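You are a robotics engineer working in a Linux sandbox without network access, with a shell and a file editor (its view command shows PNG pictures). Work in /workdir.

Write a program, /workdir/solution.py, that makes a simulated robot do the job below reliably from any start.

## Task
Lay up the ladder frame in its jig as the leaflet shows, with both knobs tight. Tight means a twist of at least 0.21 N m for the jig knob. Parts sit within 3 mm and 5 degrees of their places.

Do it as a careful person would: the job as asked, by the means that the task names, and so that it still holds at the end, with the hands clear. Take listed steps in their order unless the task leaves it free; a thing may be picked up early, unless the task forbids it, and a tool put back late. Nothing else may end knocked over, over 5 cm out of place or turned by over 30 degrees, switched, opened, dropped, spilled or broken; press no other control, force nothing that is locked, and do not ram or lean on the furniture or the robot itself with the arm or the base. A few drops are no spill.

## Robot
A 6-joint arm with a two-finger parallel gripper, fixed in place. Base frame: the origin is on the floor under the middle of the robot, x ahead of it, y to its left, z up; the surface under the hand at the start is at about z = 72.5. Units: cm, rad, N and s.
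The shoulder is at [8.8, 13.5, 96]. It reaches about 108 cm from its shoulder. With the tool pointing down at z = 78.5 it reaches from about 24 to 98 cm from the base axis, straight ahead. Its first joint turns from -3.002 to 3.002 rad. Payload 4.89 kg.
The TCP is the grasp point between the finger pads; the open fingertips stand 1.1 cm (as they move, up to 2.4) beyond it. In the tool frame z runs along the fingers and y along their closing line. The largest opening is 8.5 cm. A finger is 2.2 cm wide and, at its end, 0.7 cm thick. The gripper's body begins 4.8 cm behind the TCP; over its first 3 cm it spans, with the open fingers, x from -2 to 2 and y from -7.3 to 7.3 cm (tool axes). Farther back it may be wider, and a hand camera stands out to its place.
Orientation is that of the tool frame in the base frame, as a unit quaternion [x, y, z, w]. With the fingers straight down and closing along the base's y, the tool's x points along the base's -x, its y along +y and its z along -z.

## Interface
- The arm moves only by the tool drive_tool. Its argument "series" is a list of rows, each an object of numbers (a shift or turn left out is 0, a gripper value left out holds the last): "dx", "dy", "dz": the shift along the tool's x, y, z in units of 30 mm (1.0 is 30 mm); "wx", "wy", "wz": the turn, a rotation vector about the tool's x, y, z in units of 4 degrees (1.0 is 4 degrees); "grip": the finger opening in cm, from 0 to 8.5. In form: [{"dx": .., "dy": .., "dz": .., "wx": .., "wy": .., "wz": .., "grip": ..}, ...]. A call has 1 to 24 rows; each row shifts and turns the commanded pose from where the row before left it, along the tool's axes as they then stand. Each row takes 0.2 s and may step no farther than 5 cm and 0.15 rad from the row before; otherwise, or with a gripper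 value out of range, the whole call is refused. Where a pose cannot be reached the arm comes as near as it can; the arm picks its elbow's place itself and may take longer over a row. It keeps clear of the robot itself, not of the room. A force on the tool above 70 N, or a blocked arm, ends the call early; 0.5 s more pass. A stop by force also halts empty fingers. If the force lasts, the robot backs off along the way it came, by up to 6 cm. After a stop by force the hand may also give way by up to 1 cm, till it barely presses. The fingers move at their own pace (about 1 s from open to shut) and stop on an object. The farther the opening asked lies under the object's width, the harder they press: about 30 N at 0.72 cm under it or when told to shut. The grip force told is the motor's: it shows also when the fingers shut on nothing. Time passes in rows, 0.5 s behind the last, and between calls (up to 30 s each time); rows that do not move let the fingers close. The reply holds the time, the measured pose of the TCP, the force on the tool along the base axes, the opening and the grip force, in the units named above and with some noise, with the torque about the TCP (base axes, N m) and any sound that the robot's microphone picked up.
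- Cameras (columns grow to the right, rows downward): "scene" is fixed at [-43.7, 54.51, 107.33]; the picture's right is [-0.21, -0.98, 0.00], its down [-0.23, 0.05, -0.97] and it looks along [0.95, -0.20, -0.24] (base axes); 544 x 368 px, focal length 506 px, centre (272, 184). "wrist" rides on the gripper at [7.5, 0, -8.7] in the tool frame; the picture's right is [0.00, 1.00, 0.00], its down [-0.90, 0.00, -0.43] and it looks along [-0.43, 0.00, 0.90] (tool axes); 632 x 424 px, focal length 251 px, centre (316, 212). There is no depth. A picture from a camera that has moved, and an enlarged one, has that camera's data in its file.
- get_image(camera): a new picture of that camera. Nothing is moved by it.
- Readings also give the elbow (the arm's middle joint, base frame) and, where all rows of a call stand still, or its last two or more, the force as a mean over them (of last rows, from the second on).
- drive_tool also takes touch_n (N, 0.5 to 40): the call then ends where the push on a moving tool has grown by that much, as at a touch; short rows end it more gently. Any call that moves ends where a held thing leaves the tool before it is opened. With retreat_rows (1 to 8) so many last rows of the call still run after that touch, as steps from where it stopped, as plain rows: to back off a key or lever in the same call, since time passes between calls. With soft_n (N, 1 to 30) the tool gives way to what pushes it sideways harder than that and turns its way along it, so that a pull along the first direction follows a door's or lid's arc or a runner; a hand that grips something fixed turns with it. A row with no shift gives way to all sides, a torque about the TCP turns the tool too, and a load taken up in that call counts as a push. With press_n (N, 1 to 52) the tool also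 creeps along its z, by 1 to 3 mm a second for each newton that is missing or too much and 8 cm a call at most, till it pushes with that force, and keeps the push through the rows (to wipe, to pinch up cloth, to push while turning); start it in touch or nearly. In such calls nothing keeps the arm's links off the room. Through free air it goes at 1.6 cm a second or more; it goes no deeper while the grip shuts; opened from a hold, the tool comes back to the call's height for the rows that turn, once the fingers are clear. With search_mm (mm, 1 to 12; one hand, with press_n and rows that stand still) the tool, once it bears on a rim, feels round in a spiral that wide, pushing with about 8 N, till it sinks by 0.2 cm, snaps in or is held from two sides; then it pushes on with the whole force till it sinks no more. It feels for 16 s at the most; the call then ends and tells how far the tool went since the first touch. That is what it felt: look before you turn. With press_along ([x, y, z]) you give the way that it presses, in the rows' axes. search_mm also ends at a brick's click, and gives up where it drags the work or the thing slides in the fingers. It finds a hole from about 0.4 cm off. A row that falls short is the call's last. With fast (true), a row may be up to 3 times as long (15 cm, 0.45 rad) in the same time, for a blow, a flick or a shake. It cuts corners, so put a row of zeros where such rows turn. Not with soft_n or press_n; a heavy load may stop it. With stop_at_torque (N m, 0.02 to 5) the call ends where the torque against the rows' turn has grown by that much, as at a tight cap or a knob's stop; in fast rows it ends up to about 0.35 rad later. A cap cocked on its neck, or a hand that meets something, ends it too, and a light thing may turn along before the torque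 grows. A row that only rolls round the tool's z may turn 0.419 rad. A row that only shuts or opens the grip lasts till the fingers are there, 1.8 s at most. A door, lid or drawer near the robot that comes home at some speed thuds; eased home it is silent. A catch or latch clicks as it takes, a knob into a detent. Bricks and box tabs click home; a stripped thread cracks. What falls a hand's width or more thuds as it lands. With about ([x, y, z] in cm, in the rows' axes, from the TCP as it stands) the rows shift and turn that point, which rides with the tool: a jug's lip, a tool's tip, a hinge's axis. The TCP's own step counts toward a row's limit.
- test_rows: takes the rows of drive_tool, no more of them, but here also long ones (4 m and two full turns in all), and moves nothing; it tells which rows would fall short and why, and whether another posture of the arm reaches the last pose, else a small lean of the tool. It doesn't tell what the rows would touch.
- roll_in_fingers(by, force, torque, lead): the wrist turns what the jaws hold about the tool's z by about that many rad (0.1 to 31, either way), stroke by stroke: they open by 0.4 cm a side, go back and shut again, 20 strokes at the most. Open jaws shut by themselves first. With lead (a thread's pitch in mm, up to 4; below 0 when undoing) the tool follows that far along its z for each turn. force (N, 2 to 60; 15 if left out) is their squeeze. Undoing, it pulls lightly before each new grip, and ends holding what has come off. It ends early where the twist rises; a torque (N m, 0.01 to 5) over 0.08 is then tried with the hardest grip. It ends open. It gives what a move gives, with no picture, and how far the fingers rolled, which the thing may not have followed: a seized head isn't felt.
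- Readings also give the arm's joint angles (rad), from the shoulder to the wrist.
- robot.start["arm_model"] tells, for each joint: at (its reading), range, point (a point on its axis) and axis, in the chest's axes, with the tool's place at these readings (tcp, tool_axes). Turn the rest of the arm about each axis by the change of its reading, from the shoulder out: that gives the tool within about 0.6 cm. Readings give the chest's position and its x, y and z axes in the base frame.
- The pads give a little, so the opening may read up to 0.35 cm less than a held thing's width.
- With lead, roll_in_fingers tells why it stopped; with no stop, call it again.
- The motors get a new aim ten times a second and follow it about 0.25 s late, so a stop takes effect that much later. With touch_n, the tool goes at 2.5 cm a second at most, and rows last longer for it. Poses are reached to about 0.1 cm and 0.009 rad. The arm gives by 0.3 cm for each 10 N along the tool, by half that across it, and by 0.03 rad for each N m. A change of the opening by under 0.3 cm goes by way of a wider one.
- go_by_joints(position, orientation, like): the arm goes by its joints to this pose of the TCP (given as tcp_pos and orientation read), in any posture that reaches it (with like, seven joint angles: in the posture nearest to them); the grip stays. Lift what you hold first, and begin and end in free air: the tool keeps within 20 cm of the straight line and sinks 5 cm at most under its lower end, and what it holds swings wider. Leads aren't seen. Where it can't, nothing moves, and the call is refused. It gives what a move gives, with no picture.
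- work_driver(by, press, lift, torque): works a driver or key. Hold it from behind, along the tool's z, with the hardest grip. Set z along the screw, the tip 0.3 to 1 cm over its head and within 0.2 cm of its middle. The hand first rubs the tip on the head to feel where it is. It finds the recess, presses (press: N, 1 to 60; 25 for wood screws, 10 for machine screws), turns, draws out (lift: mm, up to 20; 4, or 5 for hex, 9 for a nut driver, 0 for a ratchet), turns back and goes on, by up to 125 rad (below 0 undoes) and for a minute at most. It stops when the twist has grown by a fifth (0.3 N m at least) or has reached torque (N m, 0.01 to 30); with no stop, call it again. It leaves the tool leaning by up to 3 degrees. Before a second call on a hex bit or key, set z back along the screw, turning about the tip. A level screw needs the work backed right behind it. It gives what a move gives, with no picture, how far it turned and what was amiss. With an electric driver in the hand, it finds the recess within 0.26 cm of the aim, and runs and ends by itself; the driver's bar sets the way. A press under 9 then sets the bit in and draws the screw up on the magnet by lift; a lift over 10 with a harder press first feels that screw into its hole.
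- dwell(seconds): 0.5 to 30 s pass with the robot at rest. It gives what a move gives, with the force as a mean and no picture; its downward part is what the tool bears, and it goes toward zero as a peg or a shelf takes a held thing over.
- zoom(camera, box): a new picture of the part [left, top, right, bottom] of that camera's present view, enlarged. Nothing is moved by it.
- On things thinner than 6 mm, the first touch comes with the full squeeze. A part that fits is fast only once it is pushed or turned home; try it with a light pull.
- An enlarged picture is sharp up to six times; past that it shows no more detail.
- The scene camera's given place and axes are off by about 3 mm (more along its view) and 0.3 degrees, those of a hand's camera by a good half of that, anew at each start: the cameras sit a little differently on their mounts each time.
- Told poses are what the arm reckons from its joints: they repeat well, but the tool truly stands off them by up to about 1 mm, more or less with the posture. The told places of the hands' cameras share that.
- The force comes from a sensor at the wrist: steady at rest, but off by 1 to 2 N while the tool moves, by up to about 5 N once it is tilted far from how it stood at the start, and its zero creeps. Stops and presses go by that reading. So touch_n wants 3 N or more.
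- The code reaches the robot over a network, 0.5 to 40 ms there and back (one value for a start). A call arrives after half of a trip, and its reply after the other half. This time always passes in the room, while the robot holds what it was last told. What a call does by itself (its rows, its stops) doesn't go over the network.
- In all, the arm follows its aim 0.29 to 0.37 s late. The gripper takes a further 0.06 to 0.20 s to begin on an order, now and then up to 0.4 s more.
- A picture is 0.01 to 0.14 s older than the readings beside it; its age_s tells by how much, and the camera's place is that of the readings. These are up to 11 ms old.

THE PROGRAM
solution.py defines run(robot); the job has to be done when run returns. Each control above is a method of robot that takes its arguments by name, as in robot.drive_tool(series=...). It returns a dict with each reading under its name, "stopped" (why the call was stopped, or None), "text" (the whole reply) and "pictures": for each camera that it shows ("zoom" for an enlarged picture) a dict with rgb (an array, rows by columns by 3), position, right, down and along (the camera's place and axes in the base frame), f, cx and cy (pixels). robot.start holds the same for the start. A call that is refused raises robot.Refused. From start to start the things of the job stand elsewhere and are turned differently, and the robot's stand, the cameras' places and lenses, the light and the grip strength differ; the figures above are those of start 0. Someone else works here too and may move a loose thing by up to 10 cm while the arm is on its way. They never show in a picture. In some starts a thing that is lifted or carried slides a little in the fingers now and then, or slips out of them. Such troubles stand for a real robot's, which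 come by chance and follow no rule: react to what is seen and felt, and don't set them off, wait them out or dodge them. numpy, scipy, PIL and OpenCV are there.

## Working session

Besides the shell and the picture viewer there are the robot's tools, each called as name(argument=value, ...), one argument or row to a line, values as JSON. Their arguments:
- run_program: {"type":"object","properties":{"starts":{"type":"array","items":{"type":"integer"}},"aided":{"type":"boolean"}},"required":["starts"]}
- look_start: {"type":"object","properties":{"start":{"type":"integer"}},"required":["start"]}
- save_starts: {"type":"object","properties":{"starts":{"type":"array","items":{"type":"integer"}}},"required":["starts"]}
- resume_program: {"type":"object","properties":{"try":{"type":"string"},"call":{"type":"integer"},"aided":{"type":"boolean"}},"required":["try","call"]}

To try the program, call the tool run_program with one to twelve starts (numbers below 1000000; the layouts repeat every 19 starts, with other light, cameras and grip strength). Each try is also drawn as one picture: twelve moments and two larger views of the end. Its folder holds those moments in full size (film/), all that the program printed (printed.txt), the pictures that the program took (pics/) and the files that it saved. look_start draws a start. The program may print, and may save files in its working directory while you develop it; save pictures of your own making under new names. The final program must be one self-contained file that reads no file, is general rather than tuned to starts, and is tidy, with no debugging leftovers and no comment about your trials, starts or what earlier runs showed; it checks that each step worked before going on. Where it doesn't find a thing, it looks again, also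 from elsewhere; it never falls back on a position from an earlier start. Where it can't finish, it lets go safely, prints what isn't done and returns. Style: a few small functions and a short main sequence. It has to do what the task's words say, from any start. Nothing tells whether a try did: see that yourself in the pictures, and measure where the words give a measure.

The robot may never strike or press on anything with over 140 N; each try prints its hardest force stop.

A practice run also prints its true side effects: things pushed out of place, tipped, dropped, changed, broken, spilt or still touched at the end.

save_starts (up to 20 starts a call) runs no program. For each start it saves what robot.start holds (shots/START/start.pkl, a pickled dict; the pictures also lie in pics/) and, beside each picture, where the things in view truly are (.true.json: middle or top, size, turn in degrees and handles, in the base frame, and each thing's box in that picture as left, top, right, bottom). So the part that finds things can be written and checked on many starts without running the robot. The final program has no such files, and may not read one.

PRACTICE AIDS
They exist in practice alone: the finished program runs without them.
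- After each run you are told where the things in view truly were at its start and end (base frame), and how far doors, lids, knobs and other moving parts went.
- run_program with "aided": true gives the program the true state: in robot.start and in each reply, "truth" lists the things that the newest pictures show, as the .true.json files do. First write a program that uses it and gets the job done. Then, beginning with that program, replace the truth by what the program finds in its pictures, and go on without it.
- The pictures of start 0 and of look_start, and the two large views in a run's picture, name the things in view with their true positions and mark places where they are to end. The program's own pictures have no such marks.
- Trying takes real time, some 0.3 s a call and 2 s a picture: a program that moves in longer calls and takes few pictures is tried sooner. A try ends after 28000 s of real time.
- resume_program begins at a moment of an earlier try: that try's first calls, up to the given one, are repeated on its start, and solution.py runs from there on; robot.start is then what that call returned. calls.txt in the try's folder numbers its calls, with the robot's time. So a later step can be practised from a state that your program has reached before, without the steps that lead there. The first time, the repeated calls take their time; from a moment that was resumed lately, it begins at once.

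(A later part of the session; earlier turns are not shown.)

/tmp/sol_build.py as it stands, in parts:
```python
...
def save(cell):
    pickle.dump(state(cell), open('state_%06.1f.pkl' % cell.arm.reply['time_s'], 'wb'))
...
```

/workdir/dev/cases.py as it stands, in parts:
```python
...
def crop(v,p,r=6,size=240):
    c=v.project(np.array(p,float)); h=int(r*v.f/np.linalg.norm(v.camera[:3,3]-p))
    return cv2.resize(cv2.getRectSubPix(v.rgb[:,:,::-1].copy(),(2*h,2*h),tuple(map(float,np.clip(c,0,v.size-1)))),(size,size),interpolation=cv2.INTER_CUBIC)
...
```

View /tmp/m.png

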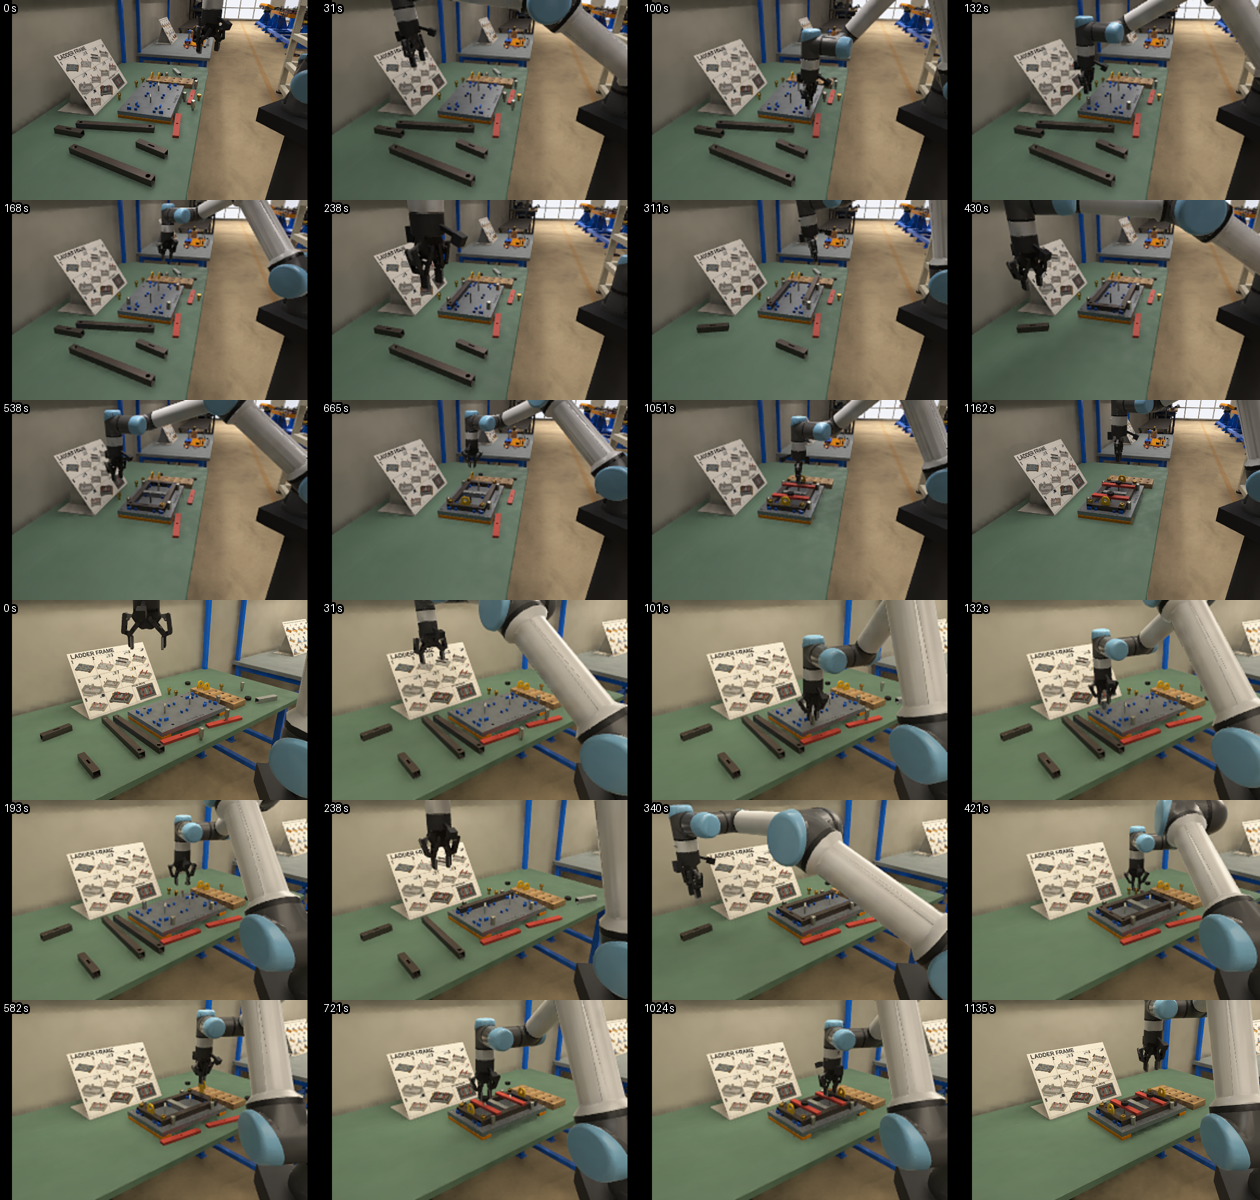

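run_program(
  starts=[525,526,527,528,529,530,531,532,533,534,535,536],
)

```text
start 525: the program ran to its end; ended at 1002 s after 511 calls; force stops 0; side effects: none; picture: runs/037_start525/film.png
truly, at the start (base frame, cm): jig pin middle [62.6, 15.1, 75.2], turned -42.0 degrees; flanged bush middle [90.7, 7.9, 74.3], turned 163.0 degrees; jig pin middle [56.9, 27.1, 75.2], turned 123.0 degrees; flanged bush middle [64.6, 7.9, 74.3], turned 58.0 degrees; jig pin middle [46.2, 27.9, 75.2], turned 13.0 degrees; flanged bush middle [65.4, 60.4, 74.3], turned -45.0 degrees; jig pin middle [94.7, 31.6, 75.2], turned -61.0 degrees; flanged bush middle [89.5, 33.2, 75.0], turned -52.0 degrees; side rail middle [41.7, 61.6, 73.7], turned 47.0 degrees; slotted end tube middle [24.4, 71.1, 73.7], turned 71.0 degrees; lifting lug middle [82.1, 29.4, 76.2], turned -41.0 degrees; bridge clamp middle [39.6, 39.4, 73.1], turned -50.0 degrees; side rail middle [36.0, 65.3, 73.7], turned 50.0 degrees; slotted end tube middle [32.4, 85.4, 73.7], turned -72.0 degrees; lifting lug middle [85.0, 32.8, 76.2], turned -41.0 degrees; bridge clamp middle [53.9, 24.2, 73.1], turned -45.0 degrees
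truly, at the end (base frame, cm): jig pin middle [59.5, 29.5, 77.0], turned -23.0 degrees; flanged bush middle [73.7, 39.3, 78.1], turned -143.0 degrees; jig pin middle [57.2, 58.9, 77.0], turned 154.0 degrees; flanged bush middle [63.3, 28.9, 78.1], turned 75.0 degrees; jig pin middle [43.7, 45.3, 77.0], turned 27.0 degrees; flanged bush middle [43.1, 49.1, 78.1], turned -8.0 degrees; jig pin middle [73.0, 43.1, 77.0], turned -49.0 degrees; flanged bush middle [53.5, 59.5, 78.1], turned -53.0 degrees; side rail middle [63.5, 49.4, 77.3], turned -45.0 degrees; slotted end tube middle [47.9, 54.6, 77.3], turned 45.0 degrees; lifting lug middle [47.9, 54.6, 79.3], turned 44.0 degrees; bridge clamp middle [63.5, 38.9, 79.2], turned 45.0 degrees; side rail middle [53.2, 39.0, 77.3], turned -45.0 degrees; slotted end tube middle [68.7, 33.8, 77.3], turned -135.0 degrees; lifting lug middle [68.7, 33.8, 79.3], turned 45.0 degrees; bridge clamp middle [53.1, 49.4, 79.2], turned 45.0 degrees
Trying again: the fingers met something by the rail.
The frame is laid up and clamped.

start 526: the program ran to its end; ended at 1058 s after 535 calls; force stops 0; side effects: none; picture: runs/037_start526/film.png
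truly, at the start (base frame, cm): jig pin middle [93.1, 10.0, 75.2], turned 29.0 degrees; flanged bush middle [81.3, 44.7, 74.3], turned 76.0 degrees; jig pin middle [96.8, 7.4, 75.2], turned -43.0 degrees; flanged bush middle [102.5, 17.7, 74.3], turned -25.0 degrees; jig pin middle [54.0, 28.6, 75.2], turned 114.0 degrees; flanged bush middle [96.9, 15.4, 74.3], turned 125.0 degrees; jig pin middle [69.9, 4.3, 75.2], turned 143.0 degrees; flanged bush middle [90.1, 35.1, 74.3], turned -20.0 degrees; side rail middle [44.4, 55.5, 73.7], turned 44.0 degrees; slotted end tube middle [24.1, 67.9, 73.7], turned -5.0 degrees; lifting lug middle [88.5, 22.0, 76.2], turned -51.0 degrees; bridge clamp middle [43.0, 36.1, 73.1], turned -48.0 degrees; side rail middle [42.7, 66.0, 73.7], turned 56.0 degrees; slotted end tube middle [44.2, 83.4, 73.7], turned -124.0 degrees; lifting lug middle [92.0, 24.8, 76.2], turned -51.0 degrees; bridge clamp middle [57.3, 18.1, 73.1], turned -38.0 degrees
truly, at the end (base frame, cm): jig pin middle [63.0, 25.9, 77.0], turned 46.0 degrees; flanged bush middle [46.8, 45.6, 78.1], turned 128.0 degrees; jig pin middle [76.6, 39.5, 77.0], turned -20.0 degrees; flanged bush middle [77.1, 35.6, 78.1], turned 38.0 degrees; jig pin middle [47.2, 41.8, 77.0], turned 99.0 degrees; flanged bush middle [66.9, 25.4, 78.1], turned 140.0 degrees; jig pin middle [60.7, 55.3, 77.0], turned 174.0 degrees; flanged bush middle [57.0, 55.8, 78.1], turned -8.0 degrees; side rail middle [67.0, 45.7, 77.3], turned -45.0 degrees; slotted end tube middle [51.5, 51.1, 77.3], turned 45.0 degrees; lifting lug middle [51.6, 51.1, 79.3], turned 45.0 degrees; bridge clamp middle [67.1, 35.4, 79.2], turned 45.0 degrees; side rail middle [56.8, 35.5, 77.3], turned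 -45.0 degrees; slotted end tube middle [72.3, 30.2, 77.3], turned -135.0 degrees; lifting lug middle [72.3, 30.2, 79.3], turned 45.0 degrees; bridge clamp middle [56.6, 45.9, 79.2], turned 45.0 degrees
Trying again: the part slipped out of the fingers.
The frame is laid up and clamped.

start 527: the program ran to its end; ended at 1002 s after 510 calls; force stops 0; side effects: none; picture: runs/037_start527/film.png
truly, at the start (base frame, cm): jig pin middle [50.2, 12.3, 75.2], turned 9.0 degrees; flanged bush middle [80.0, 6.7, 74.3], turned 53.0 degrees; jig pin middle [36.0, 15.1, 75.2], turned 123.0 degrees; flanged bush middle [61.9, -8.6, 74.3], turned 41.0 degrees; jig pin middle [86.4, -3.3, 75.2], turned -20.0 degrees; flanged bush middle [81.6, -0.3, 74.3], turned 134.0 degrees; jig pin middle [50.1, 6.4, 75.2], turned 58.0 degrees; flanged bush middle [73.3, 28.4, 74.3], turned 18.0 degrees; side rail middle [33.2, 45.3, 73.7], turned 45.0 degrees; slotted end tube middle [18.7, 59.6, 73.7], turned -122.0 degrees; lifting lug middle [70.9, 13.5, 76.2], turned -46.0 degrees; bridge clamp middle [22.5, 28.8, 73.1], turned -43.0 degrees; side rail middle [30.8, 51.6, 73.7], turned 45.0 degrees; slotted end tube middle [11.8, 52.8, 73.7], turned 135.0 degrees; lifting lug middle [74.2, 16.6, 76.2], turned -46.0 degrees; bridge clamp middle [42.6, 14.9, 73.1], turned 102.0 degrees
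truly, at the end (base frame, cm): jig pin middle [50.1, 44.7, 77.0], turned -6.0 degrees; flanged bush middle [46.5, 45.3, 78.1], turned 83.0 degrees; jig pin middle [36.6, 31.2, 77.0], turned 153.0 degrees; flanged bush middle [56.2, 14.8, 78.1], turned 68.0 degrees; jig pin middle [66.0, 28.9, 77.0], turned 11.0 degrees; flanged bush middle [66.6, 25.1, 78.1], turned -150.0 degrees; jig pin middle [52.4, 15.3, 77.0], turned 76.0 degrees; flanged bush middle [36.1, 35.0, 78.1], turned 38.0 degrees; side rail middle [56.5, 35.2, 77.3], turned -45.0 degrees; slotted end tube middle [40.8, 40.4, 77.3], turned -135.0 degrees; lifting lug middle [40.8, 40.4, 79.3], turned 44.0 degrees; bridge clamp middle [56.5, 24.8, 79.2], turned 45.0 degrees; side rail middle [46.2, 24.9, 77.3], turned -45.0 degrees; slotted end tube middle [61.7, 19.6, 77.3], turned 45.0 degrees; lifting lug middle [61.8, 19.6, 79.3], turned 44.0 degrees; bridge clamp middle [46.1, 35.3, 79.2], turned -135.0 degrees
The frame is laid up and clamped.

start 528: the program ran to its end; ended at 1034 s after 505 calls; force stops 0; side effects: none; picture: runs/037_start528/film.png
truly, at the start (base frame, cm): jig pin middle [61.5, 19.1, 75.2], turned 101.0 degrees; flanged bush middle [50.1, 2.2, 73.4], turned -65.0 degrees; jig pin middle [82.9, 5.7, 75.2], turned -47.0 degrees; flanged bush middle [81.6, 18.9, 74.3], turned -31.0 degrees; jig pin middle [73.6, 29.2, 75.2], turned -110.0 degrees; flanged bush middle [83.4, 13.9, 74.3], turned -75.0 degrees; jig pin middle [87.8, 20.2, 75.2], turned 57.0 degrees; flanged bush middle [60.2, 41.8, 74.3], turned 114.0 degrees; side rail middle [29.2, 46.8, 73.7], turned 43.0 degrees; slotted end tube middle [21.8, 57.7, 73.7], turned -126.0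 degrees; lifting lug middle [69.9, 16.3, 76.2], turned -45.0 degrees; bridge clamp middle [28.8, 25.9, 73.1], turned 147.0 degrees; side rail middle [25.5, 53.0, 73.7], turned 45.0 degrees; slotted end tube middle [28.5, 72.6, 73.7], turned -154.0 degrees; lifting lug middle [73.1, 19.5, 76.2], turned -45.0 degrees; bridge clamp middle [44.5, 12.8, 73.1], turned -60.0 degrees
truly, at the end (base frame, cm): jig pin middle [33.0, 34.7, 77.0], turned 174.0 degrees; flanged bush middle [63.0, 28.8, 78.1], turned -171.0 degrees; jig pin middle [48.9, 18.9, 77.0], turned -45.0 degrees; flanged bush middle [42.9, 48.9, 78.1], turned -16.0 degrees; jig pin middle [46.6, 48.3, 77.0], turned -79.0 degrees; flanged bush middle [52.7, 18.3, 78.1], turned -67.0 degrees; jig pin middle [62.4, 32.4, 77.0], turned 73.0 degrees; flanged bush middle [32.5, 38.6, 78.1], turned 127.0 degrees; side rail middle [42.6, 28.4, 77.3], turned -45.0 degrees; slotted end tube middle [37.4, 44.1, 77.3], turned -135.0 degrees; lifting lug middle [37.4, 44.1, 79.3], turned 45.0 degrees; bridge clamp middle [42.6, 38.9, 79.2], turned -135.0 degrees; side rail middle [52.9, 38.8, 77.3], turned -45.0 degrees; slotted end tube middle [58.2, 23.2, 77.3], turned -135.0 degrees; lifting lug middle [58.3, 23.2, 79.3], turned 45.0 degrees; bridge clamp middle [53.0, 28.4, 79.2], turned 45.0 degrees
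The frame is laid up and clamped.

start 529: the program ran to its end; ended at 1101 s after 534 calls; force stops 0; side effects: none; picture: runs/037_start529/film.png
truly, at the start (base frame, cm): jig pin middle [58.1, 12.4, 76.4], turned 23.0 degrees; flanged bush middle [49.0, 15.2, 74.3], turned 48.0 degrees; jig pin middle [91.0, 7.1, 75.2], turned -7.0 degrees; flanged bush middle [75.0, 45.7, 74.3], turned -130.0 degrees; jig pin middle [44.3, 30.0, 76.4], turned -39.0 degrees; flanged bush middle [57.0, 19.9, 74.3], turned -99.0 degrees; jig pin middle [83.4, 0.8, 75.2], turned 117.0 degrees; flanged bush middle [61.0, 6.1, 74.3], turned -87.0 degrees; side rail middle [43.5, 54.4, 73.7], turned 39.0 degrees; slotted end tube middle [24.5, 65.0, 73.7], turned -60.0 degrees; lifting lug middle [81.7, 20.9, 76.2], turned -45.0 degrees; bridge clamp middle [40.8, 31.8, 73.1], turned -29.0 degrees; side rail middle [39.6, 60.4, 73.7], turned 43.0 degrees; slotted end tube middle [39.6, 77.6, 73.7], turned 137.0 degrees; lifting lug middle [84.9, 24.0, 76.2], turned -45.0 degrees; bridge clamp middle [53.9, 17.1, 73.1], turned -45.0 degrees
truly, at the end (base frame, cm): jig pin middle [57.2, 51.8, 77.0], turned 56.0 degrees; flanged bush middle [43.2, 42.2, 78.1], turned 106.0 degrees; jig pin middle [73.0, 36.0, 77.0], turned 11.0 degrees; flanged bush middle [53.4, 52.3, 78.1], turned -128.0 degrees; jig pin middle [43.6, 38.3, 77.0], turned -38.0 degrees; flanged bush middle [73.6, 32.2, 78.1], turned -105.0 degrees; jig pin middle [59.4, 22.4, 77.0], turned 145.0 degrees; flanged bush middle [63.2, 21.9, 78.1], turned -72.0 degrees; side rail middle [63.4, 42.2, 77.3], turned -45.0 degrees; slotted end tube middle [47.9, 47.5, 77.3], turned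 -135.0 degrees; lifting lug middle [47.9, 47.5, 79.3], turned 45.0 degrees; bridge clamp middle [63.6, 31.8, 79.2], turned 45.0 degrees; side rail middle [53.1, 32.0, 77.3], turned -45.0 degrees; slotted end tube middle [68.7, 26.7, 77.3], turned 45.0 degrees; lifting lug middle [68.7, 26.7, 79.3], turned 45.0 degrees; bridge clamp middle [53.2, 42.4, 79.2], turned 45.0 degrees
Trying again: the fingers did not get the knob.
The frame is laid up and clamped.

start 530: the program ran to its end; ended at 1034 s after 503 calls; force stops 0; side effects: none; picture: runs/037_start530/film.png
truly, at the start (base frame, cm): jig pin middle [78.1, 29.0, 75.2], turned -85.0 degrees; flanged bush middle [95.5, 37.0, 74.3], turned 91.0 degrees; jig pin middle [86.0, -3.1, 75.2], turned 132.0 degrees; flanged bush middle [83.1, 29.9, 75.0], turned -104.0 degrees; jig pin middle [98.0, 17.1, 75.2], turned -139.0 degrees; flanged bush middle [97.8, 28.6, 74.3], turned -75.0 degrees; jig pin middle [52.0, 22.6, 75.2], turned 71.0 degrees; flanged bush middle [96.1, 22.5, 74.3], turned -60.0 degrees; side rail middle [39.1, 50.6, 73.7], turned 45.0 degrees; slotted end tube middle [17.9, 58.4, 73.7], turned -122.0 degrees; lifting lug middle [81.7, 20.9, 76.2], turned -45.0 degrees; bridge clamp middle [39.6, 33.0, 73.1], turned -47.0 degrees; side rail middle [37.3, 62.9, 73.7], turned 40.0 degrees; slotted end tube middle [32.5, 76.1, 73.7], turned 27.0 degrees; lifting lug middle [84.9, 24.0, 76.2], turned -45.0 degrees; bridge clamp middle [53.6, 13.0, 73.1], turned 144.0 degrees
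truly, at the end (base frame, cm): jig pin middle [57.2, 51.8, 77.0], turned -56.0 degrees; flanged bush middle [73.6, 32.2, 78.1], turned 158.0 degrees; jig pin middle [59.5, 22.4, 77.0], turned 161.0 degrees; flanged bush middle [43.1, 41.9, 78.1], turned 19.0 degrees; jig pin middle [73.1, 36.0, 77.0], turned -124.0 degrees; flanged bush middle [63.4, 21.9, 78.1], turned -74.0 degrees; jig pin middle [43.7, 38.2, 77.0], turned 73.0 degrees; flanged bush middle [53.4, 52.5, 78.1], turned -53.0 degrees; side rail middle [63.5, 42.3, 77.3], turned -45.0 degrees; slotted end tube middle [47.9, 47.5, 77.3], turned -135.0 degrees; lifting lug middle [47.9, 47.5, 79.3], turned 46.0 degrees; bridge clamp middle [63.5, 31.9, 79.2], turned 45.0 degrees; side rail middle [53.2, 31.9, 77.3], turned -45.0 degrees; slotted end tube middle [68.7, 26.7, 77.3], turned 45.0 degrees; lifting lug middle [68.7, 26.8, 79.3], turned 45.0 degrees; bridge clamp middle [53.1, 42.3, 79.2], turned -135.0 degrees
The frame is laid up and clamped.

start 531: the program ran to its end; ended at 1048 s after 524 calls; force stops 0; side effects: none; picture: runs/037_start531/film.png
truly, at the start (base frame, cm): jig pin middle [68.4, -0.3, 75.2], turned -168.0 degrees; flanged bush middle [103.8, 25.1, 74.3], turned -50.0 degrees; jig pin middle [56.3, 12.1, 76.4], turned -33.0 degrees; flanged bush middle [79.3, 20.4, 74.3], turned -21.0 degrees; jig pin middle [73.3, 15.1, 75.2], turned 145.0 degrees; flanged bush middle [80.3, -4.4, 74.3], turned 28.0 degrees; jig pin middle [79.1, 35.7, 75.2], turned 136.0 degrees; flanged bush middle [84.0, 1.7, 74.3], turned 97.0 degrees; side rail middle [42.1, 48.0, 73.7], turned 43.0 degrees; slotted end tube middle [25.7, 51.9, 73.7], turned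 16.0 degrees; lifting lug middle [86.5, 16.7, 76.2], turned -48.0 degrees; bridge clamp middle [41.4, 29.3, 73.1], turned -55.0 degrees; side rail middle [43.9, 58.2, 73.7], turned 49.0 degrees; slotted end tube middle [37.5, 70.7, 73.7], turned -151.0 degrees; lifting lug middle [89.9, 19.7, 76.2], turned -48.0 degrees; bridge clamp middle [55.7, 13.8, 73.1], turned 131.0 degrees
truly, at the end (base frame, cm): jig pin middle [76.5, 32.5, 77.0], turned -137.0 degrees; flanged bush middle [77.2, 28.6, 78.1], turned -96.0 degrees; jig pin middle [47.2, 34.7, 77.0], turned -2.0 degrees; flanged bush middle [46.7, 38.5, 78.1], turned 83.0 degrees; jig pin middle [63.0, 18.9, 77.0], turned 145.0 degrees; flanged bush middle [66.8, 18.3, 78.1], turned 42.0 degrees; jig pin middle [60.7, 48.3, 77.0], turned 134.0 degrees; flanged bush middle [57.0, 48.9, 78.1], turned 129.0 degrees; side rail middle [56.7, 28.4, 77.3], turned -45.0 degrees; slotted end tube middle [51.5, 44.0, 77.3], turned 45.0 degrees; lifting lug middle [51.6, 44.0, 79.3], turned 45.0 degrees; bridge clamp middle [56.6, 38.8, 79.2], turned 45.0 degrees; side rail middle [67.1, 38.7, 77.3], turned -45.0 degrees; slotted end tube middle [72.3, 23.2, 77.3], turned -135.0 degrees; lifting lug middle [72.4, 23.2, 79.3], turned 45.0 degrees; bridge clamp middle [67.1, 28.4, 79.2], turned -135.0 degrees
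Trying again: the part slipped out of the fingers.
The frame is laid up and clamped.

start 532: the program ran to its end; ended at 1195 s after 552 calls; force stops 0; side effects: none; picture: runs/037_start532/film.png
truly, at the start (base frame, cm): jig pin middle [83.7, -10.1, 75.2], turned 90.0 degrees; flanged bush middle [91.9, 19.8, 74.3], turned 36.0 degrees; jig pin middle [40.9, 17.7, 76.4], turned -141.0 degrees; flanged bush middle [79.8, 27.0, 74.3], turned 153.0 degrees; jig pin middle [83.1, -1.6, 75.2], turned -2.0 degrees; flanged bush middle [58.8, 0.9, 73.4], turned 59.0 degrees; jig pin middle [51.2, 8.3, 76.4], turned -49.0 degrees; flanged bush middle [101.5, 11.1, 74.3], turned 18.0 degrees; side rail middle [36.8, 41.7, 73.7], turned 45.0 degrees; slotted end tube middle [19.2, 47.2, 73.7], turned 15.0 degrees; lifting lug middle [77.0, 10.2, 76.2], turned -41.0 degrees; bridge clamp middle [35.5, 23.4, 73.1], turned -47.0 degrees; side rail middle [33.6, 48.1, 73.7], turned 51.0 degrees; slotted end tube middle [29.2, 65.9, 73.7], turned -171.0 degrees; lifting lug middle [79.9, 13.6, 76.2], turned -41.0 degrees; bridge clamp middle [51.6, 8.6, 73.1], turned -63.0 degrees
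truly, at the end (base frame, cm): jig pin middle [69.5, 25.4, 77.0], turned 122.0 degrees; flanged bush middle [50.0, 41.8, 78.1], turned 66.0 degrees; jig pin middle [40.1, 27.7, 77.0], turned -141.0 degrees; flanged bush middle [39.6, 31.5, 78.1], turned -162.0 degrees; jig pin middle [56.0, 11.8, 77.0], turned 3.0 degrees; flanged bush middle [70.1, 21.7, 78.1], turned 83.0 degrees; jig pin middle [53.7, 41.2, 77.0], turned -13.0 degrees; flanged bush middle [59.8, 11.3, 78.1], turned 23.0 degrees; side rail middle [60.0, 31.7, 77.3], turned -45.0 degrees; slotted end tube middle [44.3, 36.9, 77.3], turned 45.0 degrees; lifting lug middle [44.3, 36.9, 79.3], turned 45.0 degrees; bridge clamp middle [49.6, 31.7, 79.2], turned 45.0 degrees; side rail middle [49.6, 21.4, 77.3], turned -45.0 degrees; slotted end tube middle [65.2, 16.1, 77.3], turned -135.0 degrees; lifting lug middle [65.2, 16.1, 79.3], turned 45.0 degrees; bridge clamp middle [60.1, 21.3, 79.2], turned 45.0 degrees
Trying again: the fingers did not get the end tube.
The frame is laid up and clamped.

start 533: the program ran to its end; ended at 1221 s after 584 calls; force stops 0; side effects: none; picture: runs/037_start533/film.png
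truly, at the start (base frame, cm): jig pin middle [82.7, 13.5, 75.2], turned -9.0 degrees; flanged bush middle [76.7, 37.1, 74.3], turned 23.0 degrees; jig pin middle [46.9, 16.9, 76.4], turned -4.0 degrees; flanged bush middle [52.7, 17.5, 74.3], turned -62.0 degrees; jig pin middle [45.4, 12.6, 75.2], turned 75.0 degrees; flanged bush middle [74.4, 17.2, 74.3], turned 133.0 degrees; jig pin middle [61.3, 0.9, 75.2], turned -34.0 degrees; flanged bush middle [89.2, 28.4, 74.3], turned 19.0 degrees; side rail middle [29.7, 55.9, 73.7], turned 45.0 degrees; slotted end tube middle [9.8, 63.3, 73.7], turned 34.0 degrees; lifting lug middle [71.1, 24.4, 76.2], turned -45.0 degrees; bridge clamp middle [28.5, 36.3, 73.1], turned -39.0 degrees; side rail middle [27.8, 63.6, 73.7], turned 52.0 degrees; slotted end tube middle [25.2, 84.3, 73.7], turned -129.0 degrees; lifting lug middle [74.2, 27.6, 76.2], turned -45.0 degrees; bridge clamp middle [42.4, 21.6, 73.1], turned -44.0 degrees
truly, at the end (base frame, cm): jig pin middle [62.5, 39.5, 77.0], turned -124.0 degrees; flanged bush middle [42.9, 56.0, 78.1], turned 40.0 degrees; jig pin middle [33.0, 41.8, 77.0], turned 11.0 degrees; flanged bush middle [32.4, 45.5, 78.1], turned 83.0 degrees; jig pin middle [46.6, 55.4, 77.0], turned -34.0 degrees; flanged bush middle [52.7, 25.4, 78.1], turned -176.0 degrees; jig pin middle [48.9, 26.0, 77.0], turned -8.0 degrees; flanged bush middle [63.0, 35.9, 78.1], turned 64.0 degrees; side rail middle [52.9, 45.9, 77.3], turned -45.0 degrees; slotted end tube middle [37.3, 51.1, 77.3], turned 45.0 degrees; lifting lug middle [37.3, 51.2, 79.3], turned 46.0 degrees; bridge clamp middle [42.5, 45.8, 79.2], turned 45.0 degrees; side rail middle [42.6, 35.5, 77.3], turned -45.0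 degrees; slotted end tube middle [58.2, 30.3, 77.3], turned -135.0 degrees; lifting lug middle [58.2, 30.3, 79.3], turned 45.0 degrees; bridge clamp middle [53.0, 35.5, 79.2], turned 45.0 degrees
Trying again: the part slipped out of the fingers.
Trying again: the part slipped out of the fingers.
Trying again: the part slipped out of the fingers.
Trying again: the part slipped out of the fingers.
The frame is laid up and clamped.

start 534: the program ran to its end; ended at 1031 s after 504 calls; force stops 0; side effects: none; picture: runs/037_start534/film.png
truly, at the start (base frame, cm): jig pin middle [83.9, 3.5, 75.2], turned 119.0 degrees; flanged bush middle [81.8, 38.9, 74.3], turned -51.0 degrees; jig pin middle [60.5, 8.3, 75.2], turned -22.0 degrees; flanged bush middle [73.7, -0.3, 74.3], turned -49.0 degrees; jig pin middle [60.3, 16.8, 75.2], turned -55.0 degrees; flanged bush middle [91.6, 29.8, 74.3], turned 59.0 degrees; jig pin middle [70.1, 24.7, 75.2], turned 70.0 degrees; flanged bush middle [79.9, -3.9, 74.3], turned 35.0 degrees; side rail middle [35.0, 53.7, 73.7], turned 40.0 degrees; slotted end tube middle [26.3, 65.3, 73.7], turned 38.0 degrees; lifting lug middle [78.1, 24.4, 76.2], turned -45.0 degrees; bridge clamp middle [11.4, 66.3, 73.1], turned 54.0 degrees; side rail middle [32.4, 61.6, 73.7], turned 43.0 degrees; slotted end tube middle [36.8, 79.8, 73.7], turned 71.0 degrees; lifting lug middle [81.3, 27.6, 76.2], turned -45.0 degrees; bridge clamp middle [47.7, 22.5, 73.1], turned -58.0 degrees
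truly, at the end (base frame, cm): jig pin middle [69.5, 39.5, 77.0], turned 146.0 degrees; flanged bush middle [39.6, 45.6, 78.1], turned -7.0 degrees; jig pin middle [55.9, 26.0, 77.0], turned -6.0 degrees; flanged bush middle [59.8, 25.4, 78.1], turned -19.0 degrees; jig pin middle [40.1, 41.8, 77.0], turned -25.0 degrees; flanged bush middle [49.8, 55.8, 78.1], turned 56.0 degrees; jig pin middle [53.6, 55.3, 77.0], turned 131.0 degrees; flanged bush middle [70.0, 35.8, 78.1], turned 110.0 degrees; side rail middle [59.9, 45.8, 77.3], turned -45.0 degrees; slotted end tube middle [44.3, 51.0, 77.3], turned 45.0 degrees; lifting lug middle [44.3, 51.0, 79.3], turned 45.0 degrees; bridge clamp middle [60.0, 35.4, 79.2], turned 45.0 degrees; side rail middle [49.7, 35.4, 77.3], turned -45.0 degrees; slotted end tube middle [65.2, 30.2, 77.3], turned 45.0 degrees; lifting lug middle [65.3, 30.2, 79.3], turned 45.0 degrees; bridge clamp middle [49.5, 45.8, 79.2], turned 45.0 degrees
The frame is laid up and clamped.

start 535: the program ran to its end; ended at 1076 s after 533 calls; force stops 0; side effects: none; picture: runs/037_start535/film.png
truly, at the start (base frame, cm): jig pin middle [39.0, 27.4, 75.2], turned 77.0 degrees; flanged bush middle [84.2, 43.0, 74.3], turned -98.0 degrees; jig pin middle [54.2, 16.4, 76.4], turned -30.0 degrees; flanged bush middle [93.0, 14.7, 74.3], turned 91.0 degrees; jig pin middle [71.9, 18.4, 75.2], turned 123.0 degrees; flanged bush middle [80.3, 39.1, 74.3], turned -88.0 degrees; jig pin middle [93.3, 3.5, 75.2], turned 104.0 degrees; side rail middle [40.3, 52.3, 73.7], turned 45.0 degrees; slotted end tube middle [18.3, 63.2, 73.7], turned 44.0 degrees; lifting lug middle [85.2, 23.4, 76.2], turned -44.0 degrees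; bridge clamp middle [39.9, 34.8, 73.1], turned -51.0 degrees; side rail middle [37.4, 57.6, 73.7], turned 40.0 degrees; slotted end tube middle [37.0, 83.0, 73.7], turned -38.0 degrees; lifting lug middle [88.4, 26.6, 76.2], turned -44.0 degrees; bridge clamp middle [54.0, 17.2, 73.1], turned -57.0 degrees; plain middle tube middle [79.8, -6.2, 73.7], turned -62.0 degrees
truly, at the end (base frame, cm): jig pin middle [43.6, 38.2, 77.0], turned 79.0 degrees; flanged bush middle [53.4, 52.2, 78.1], turned -84.0 degrees; jig pin middle [57.2, 51.8, 77.0], turned 1.0 degrees; flanged bush middle [73.7, 32.2, 78.1], turned 148.0 degrees; jig pin middle [59.5, 22.4, 77.0], turned 138.0 degrees; flanged bush middle [43.1, 42.0, 78.1], turned -43.0 degrees; jig pin middle [73.1, 36.0, 77.0], turned 124.0 degrees; flanged bush middle [63.3, 21.9, 78.1], turned 107.0 degrees; side rail middle [63.5, 42.2, 77.3], turned -45.0 degrees; slotted end tube middle [47.9, 47.5, 77.3], turned 45.0 degrees; lifting lug middle [47.9, 47.5, 79.3], turned 45.0 degrees; bridge clamp middle [63.6, 31.9, 79.2], turned -135.0 degrees; side rail middle [53.2, 31.9, 77.3], turned -45.0 degrees; slotted end tube middle [68.8, 26.7, 77.3], turned -135.0 degrees; lifting lug middle [68.7, 26.7, 79.3], turned 45.0 degrees; bridge clamp middle [53.1, 42.4, 79.2], turned 45.0 degrees
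The frame is laid up and clamped.

start 536: the program ran to its end; ended at 1149 s after 523 calls; force stops 0; side effects: none; picture: runs/037_start536/film.png
truly, at the start (base frame, cm): jig pin middle [73.8, 4.1, 75.2], turned 21.0 degrees; flanged bush middle [41.6, 35.2, 74.3], turned 172.0 degrees; jig pin middle [84.0, 36.3, 75.2], turned -47.0 degrees; flanged bush middle [70.6, 27.2, 74.3], turned 51.0 degrees; jig pin middle [78.3, 35.3, 75.2], turned -11.0 degrees; flanged bush middle [73.9, -2.3, 74.3], turned 112.0 degrees; jig pin middle [58.0, 12.5, 73.5], turned 43.0 degrees; flanged bush middle [52.6, 12.2, 74.3], turned -51.0 degrees; side rail middle [37.9, 57.6, 73.7], turned 40.0 degrees; slotted end tube middle [20.3, 62.7, 73.7], turned -172.0 degrees; lifting lug middle [78.1, 24.4, 76.2], turned -45.0 degrees; bridge clamp middle [33.2, 34.1, 73.1], turned -46.0 degrees; side rail middle [30.3, 59.2, 73.7], turned 45.0 degrees; slotted end tube middle [35.6, 80.8, 73.7], turned -128.0 degrees; lifting lug middle [81.3, 27.6, 76.2], turned -45.0 degrees; bridge clamp middle [50.3, 21.8, 73.1], turned -49.0 degrees
truly, at the end (base frame, cm): jig pin middle [55.9, 26.0, 77.0], turned 36.0 degrees; flanged bush middle [70.1, 35.7, 78.1], turned 172.0 degrees; jig pin middle [53.6, 55.4, 77.0], turned -15.0 degrees; flanged bush middle [50.0, 55.9, 78.1], turned 126.0 degrees; jig pin middle [40.1, 41.8, 77.0], turned 18.0 degrees; flanged bush middle [59.7, 25.4, 78.1], turned 140.0 degrees; jig pin middle [69.5, 39.5, 77.0], turned 94.0 degrees; flanged bush middle [39.5, 45.5, 78.1], turned 8.0 degrees; side rail middle [60.0, 45.8, 77.3], turned -45.0 degrees; slotted end tube middle [44.5, 51.1, 77.3], turned -135.0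 degrees; lifting lug middle [44.5, 51.1, 79.3], turned 45.0 degrees; bridge clamp middle [49.6, 45.9, 79.2], turned 45.0 degrees; side rail middle [49.6, 35.5, 77.3], turned -45.0 degrees; slotted end tube middle [65.2, 30.3, 77.3], turned -135.0 degrees; lifting lug middle [65.2, 30.3, 79.3], turned 45.0 degrees; bridge clamp middle [60.0, 35.4, 79.2], turned 45.0 degrees
The frame is laid up and clamped.
```

```bash
cd /workdir; cmp solution.py runs/037_start536/solution.py && cmp solution.py runs/036_start513/solution.py && echo "same file"; cat runs/03[67]_*/printed.txt | sort | uniq -c; grep -l slipped runs/03[67]_*/printed.txt | wc -l; for s in $(seq 525 536); do echo -n "$s:$(grep -c roll_in runs/037_start$s/calls.txt) "; done; python - <<'E'
from PIL import Image
im=Image.new('RGB',(1800,1600))
for i,s in enumerate(range(525,537)):
    im.paste(Image.open('runs/037_start%d/film.png'%s).crop((660,600,1260,1000)),((i%3)*600,(i//3)*400))
im.save('/tmp/m.png')
E
```

```text
same file
     24 The frame is laid up and clamped.
      1 Trying again: the end tube is not where it was.
      1 Trying again: the fingers did not get the end tube.
      1 Trying again: the fingers did not get the knob.
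      1 Trying again: the fingers did not get the rail.
      1 Trying again: the fingers met something by the rail.
     10 Trying again: the part slipped out of the fingers.
      1 Trying again: the rail does not sit right.
6
525:6 526:6 527:6 528:6 529:6 530:6 531:6 532:6 533:6 534:6 535:6 536:6 
```

View /tmp/m.png

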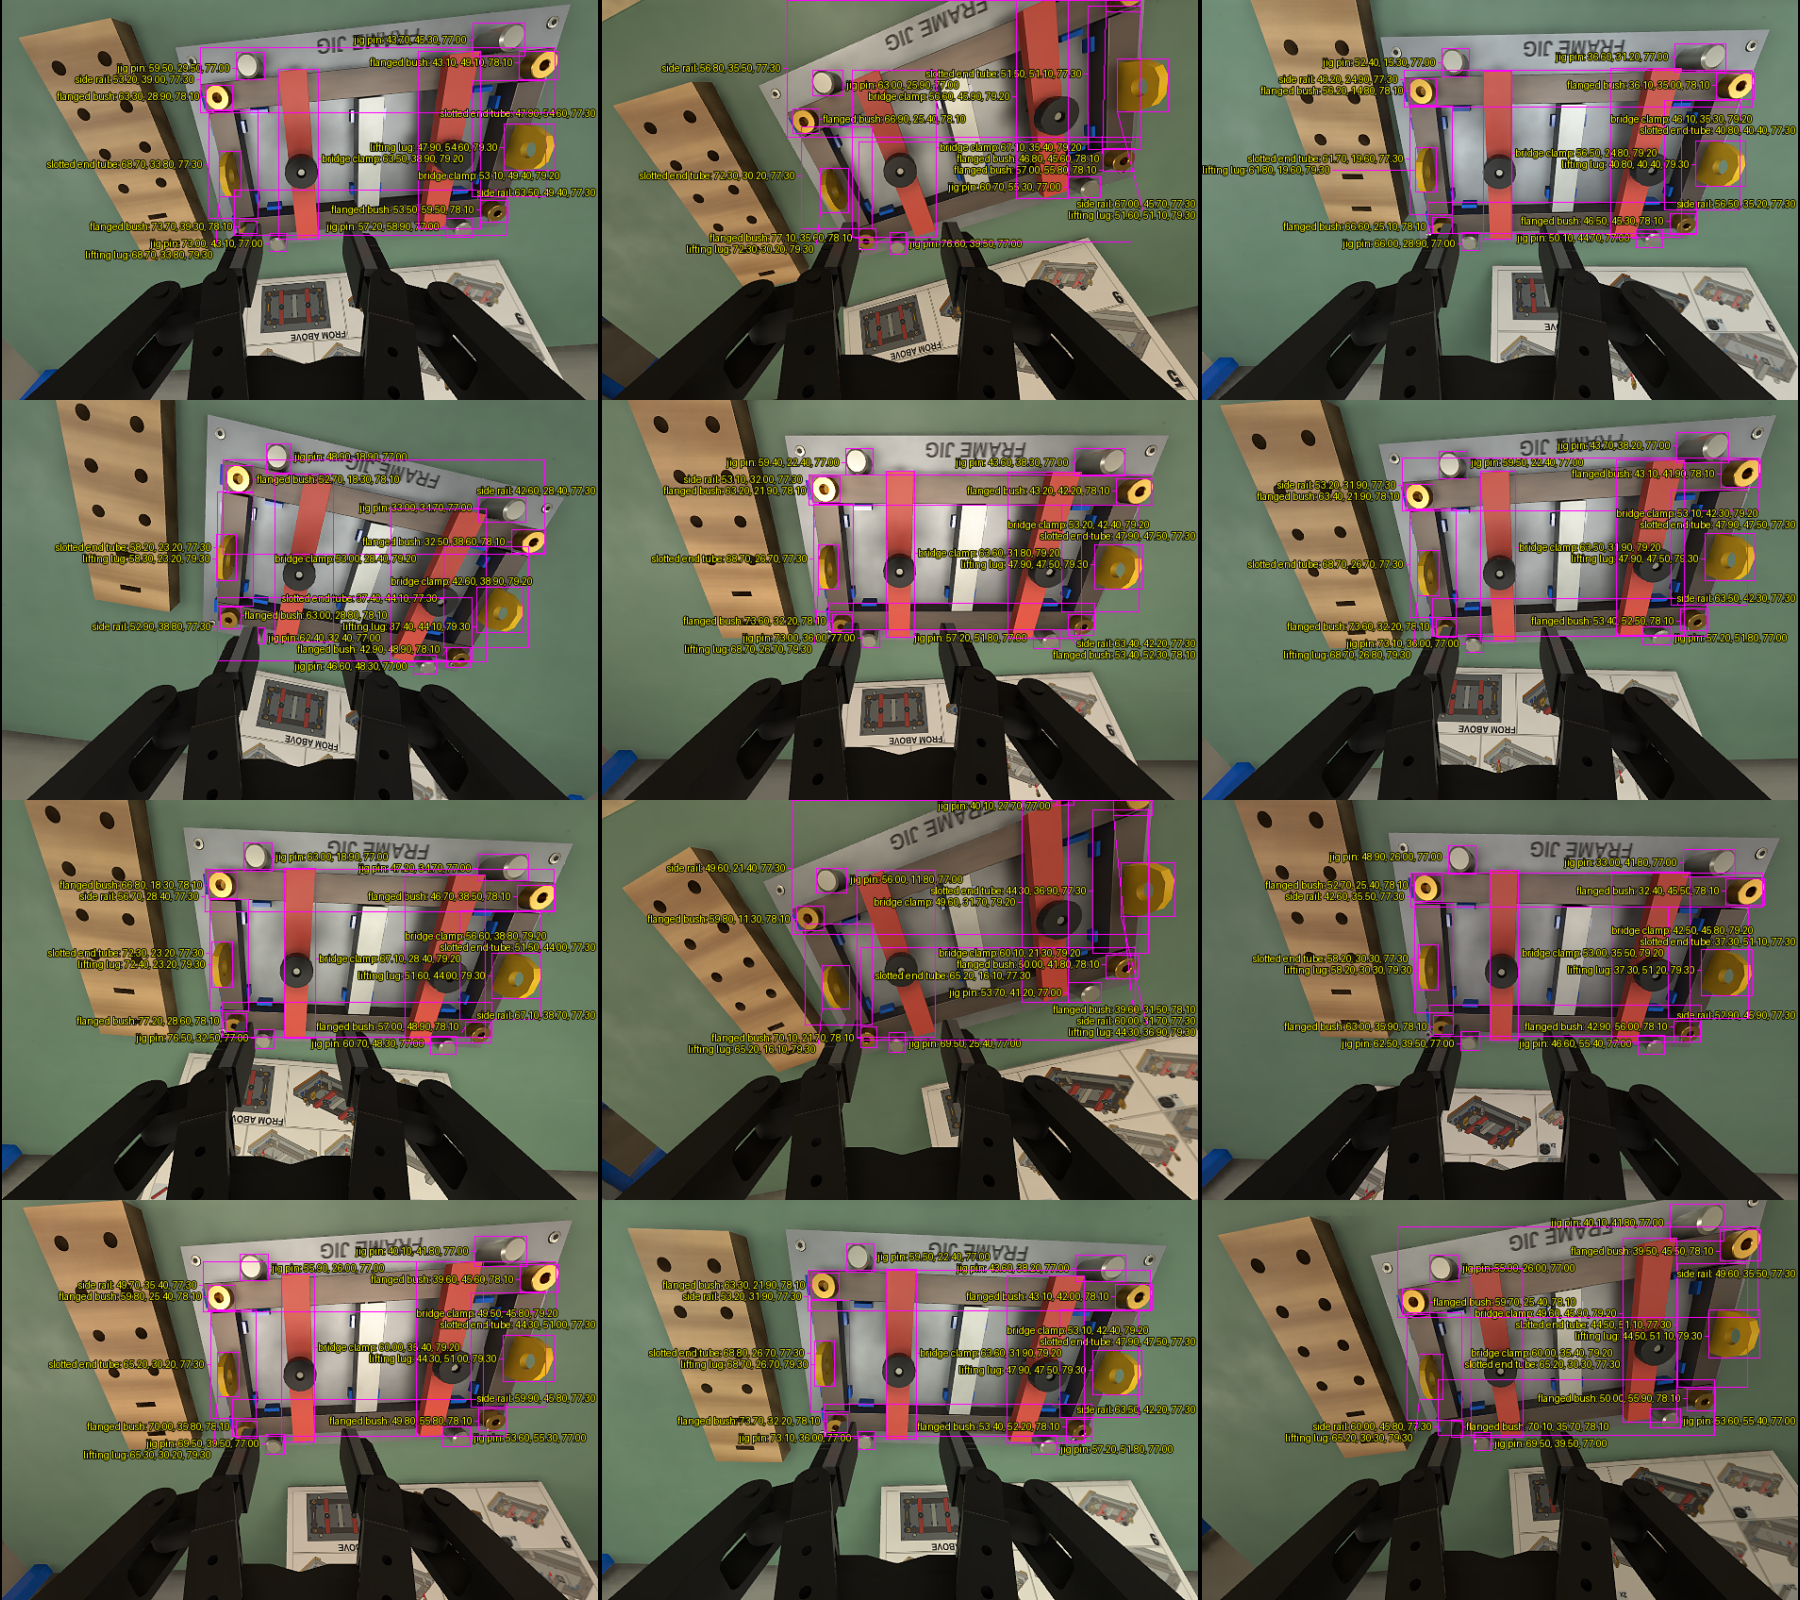

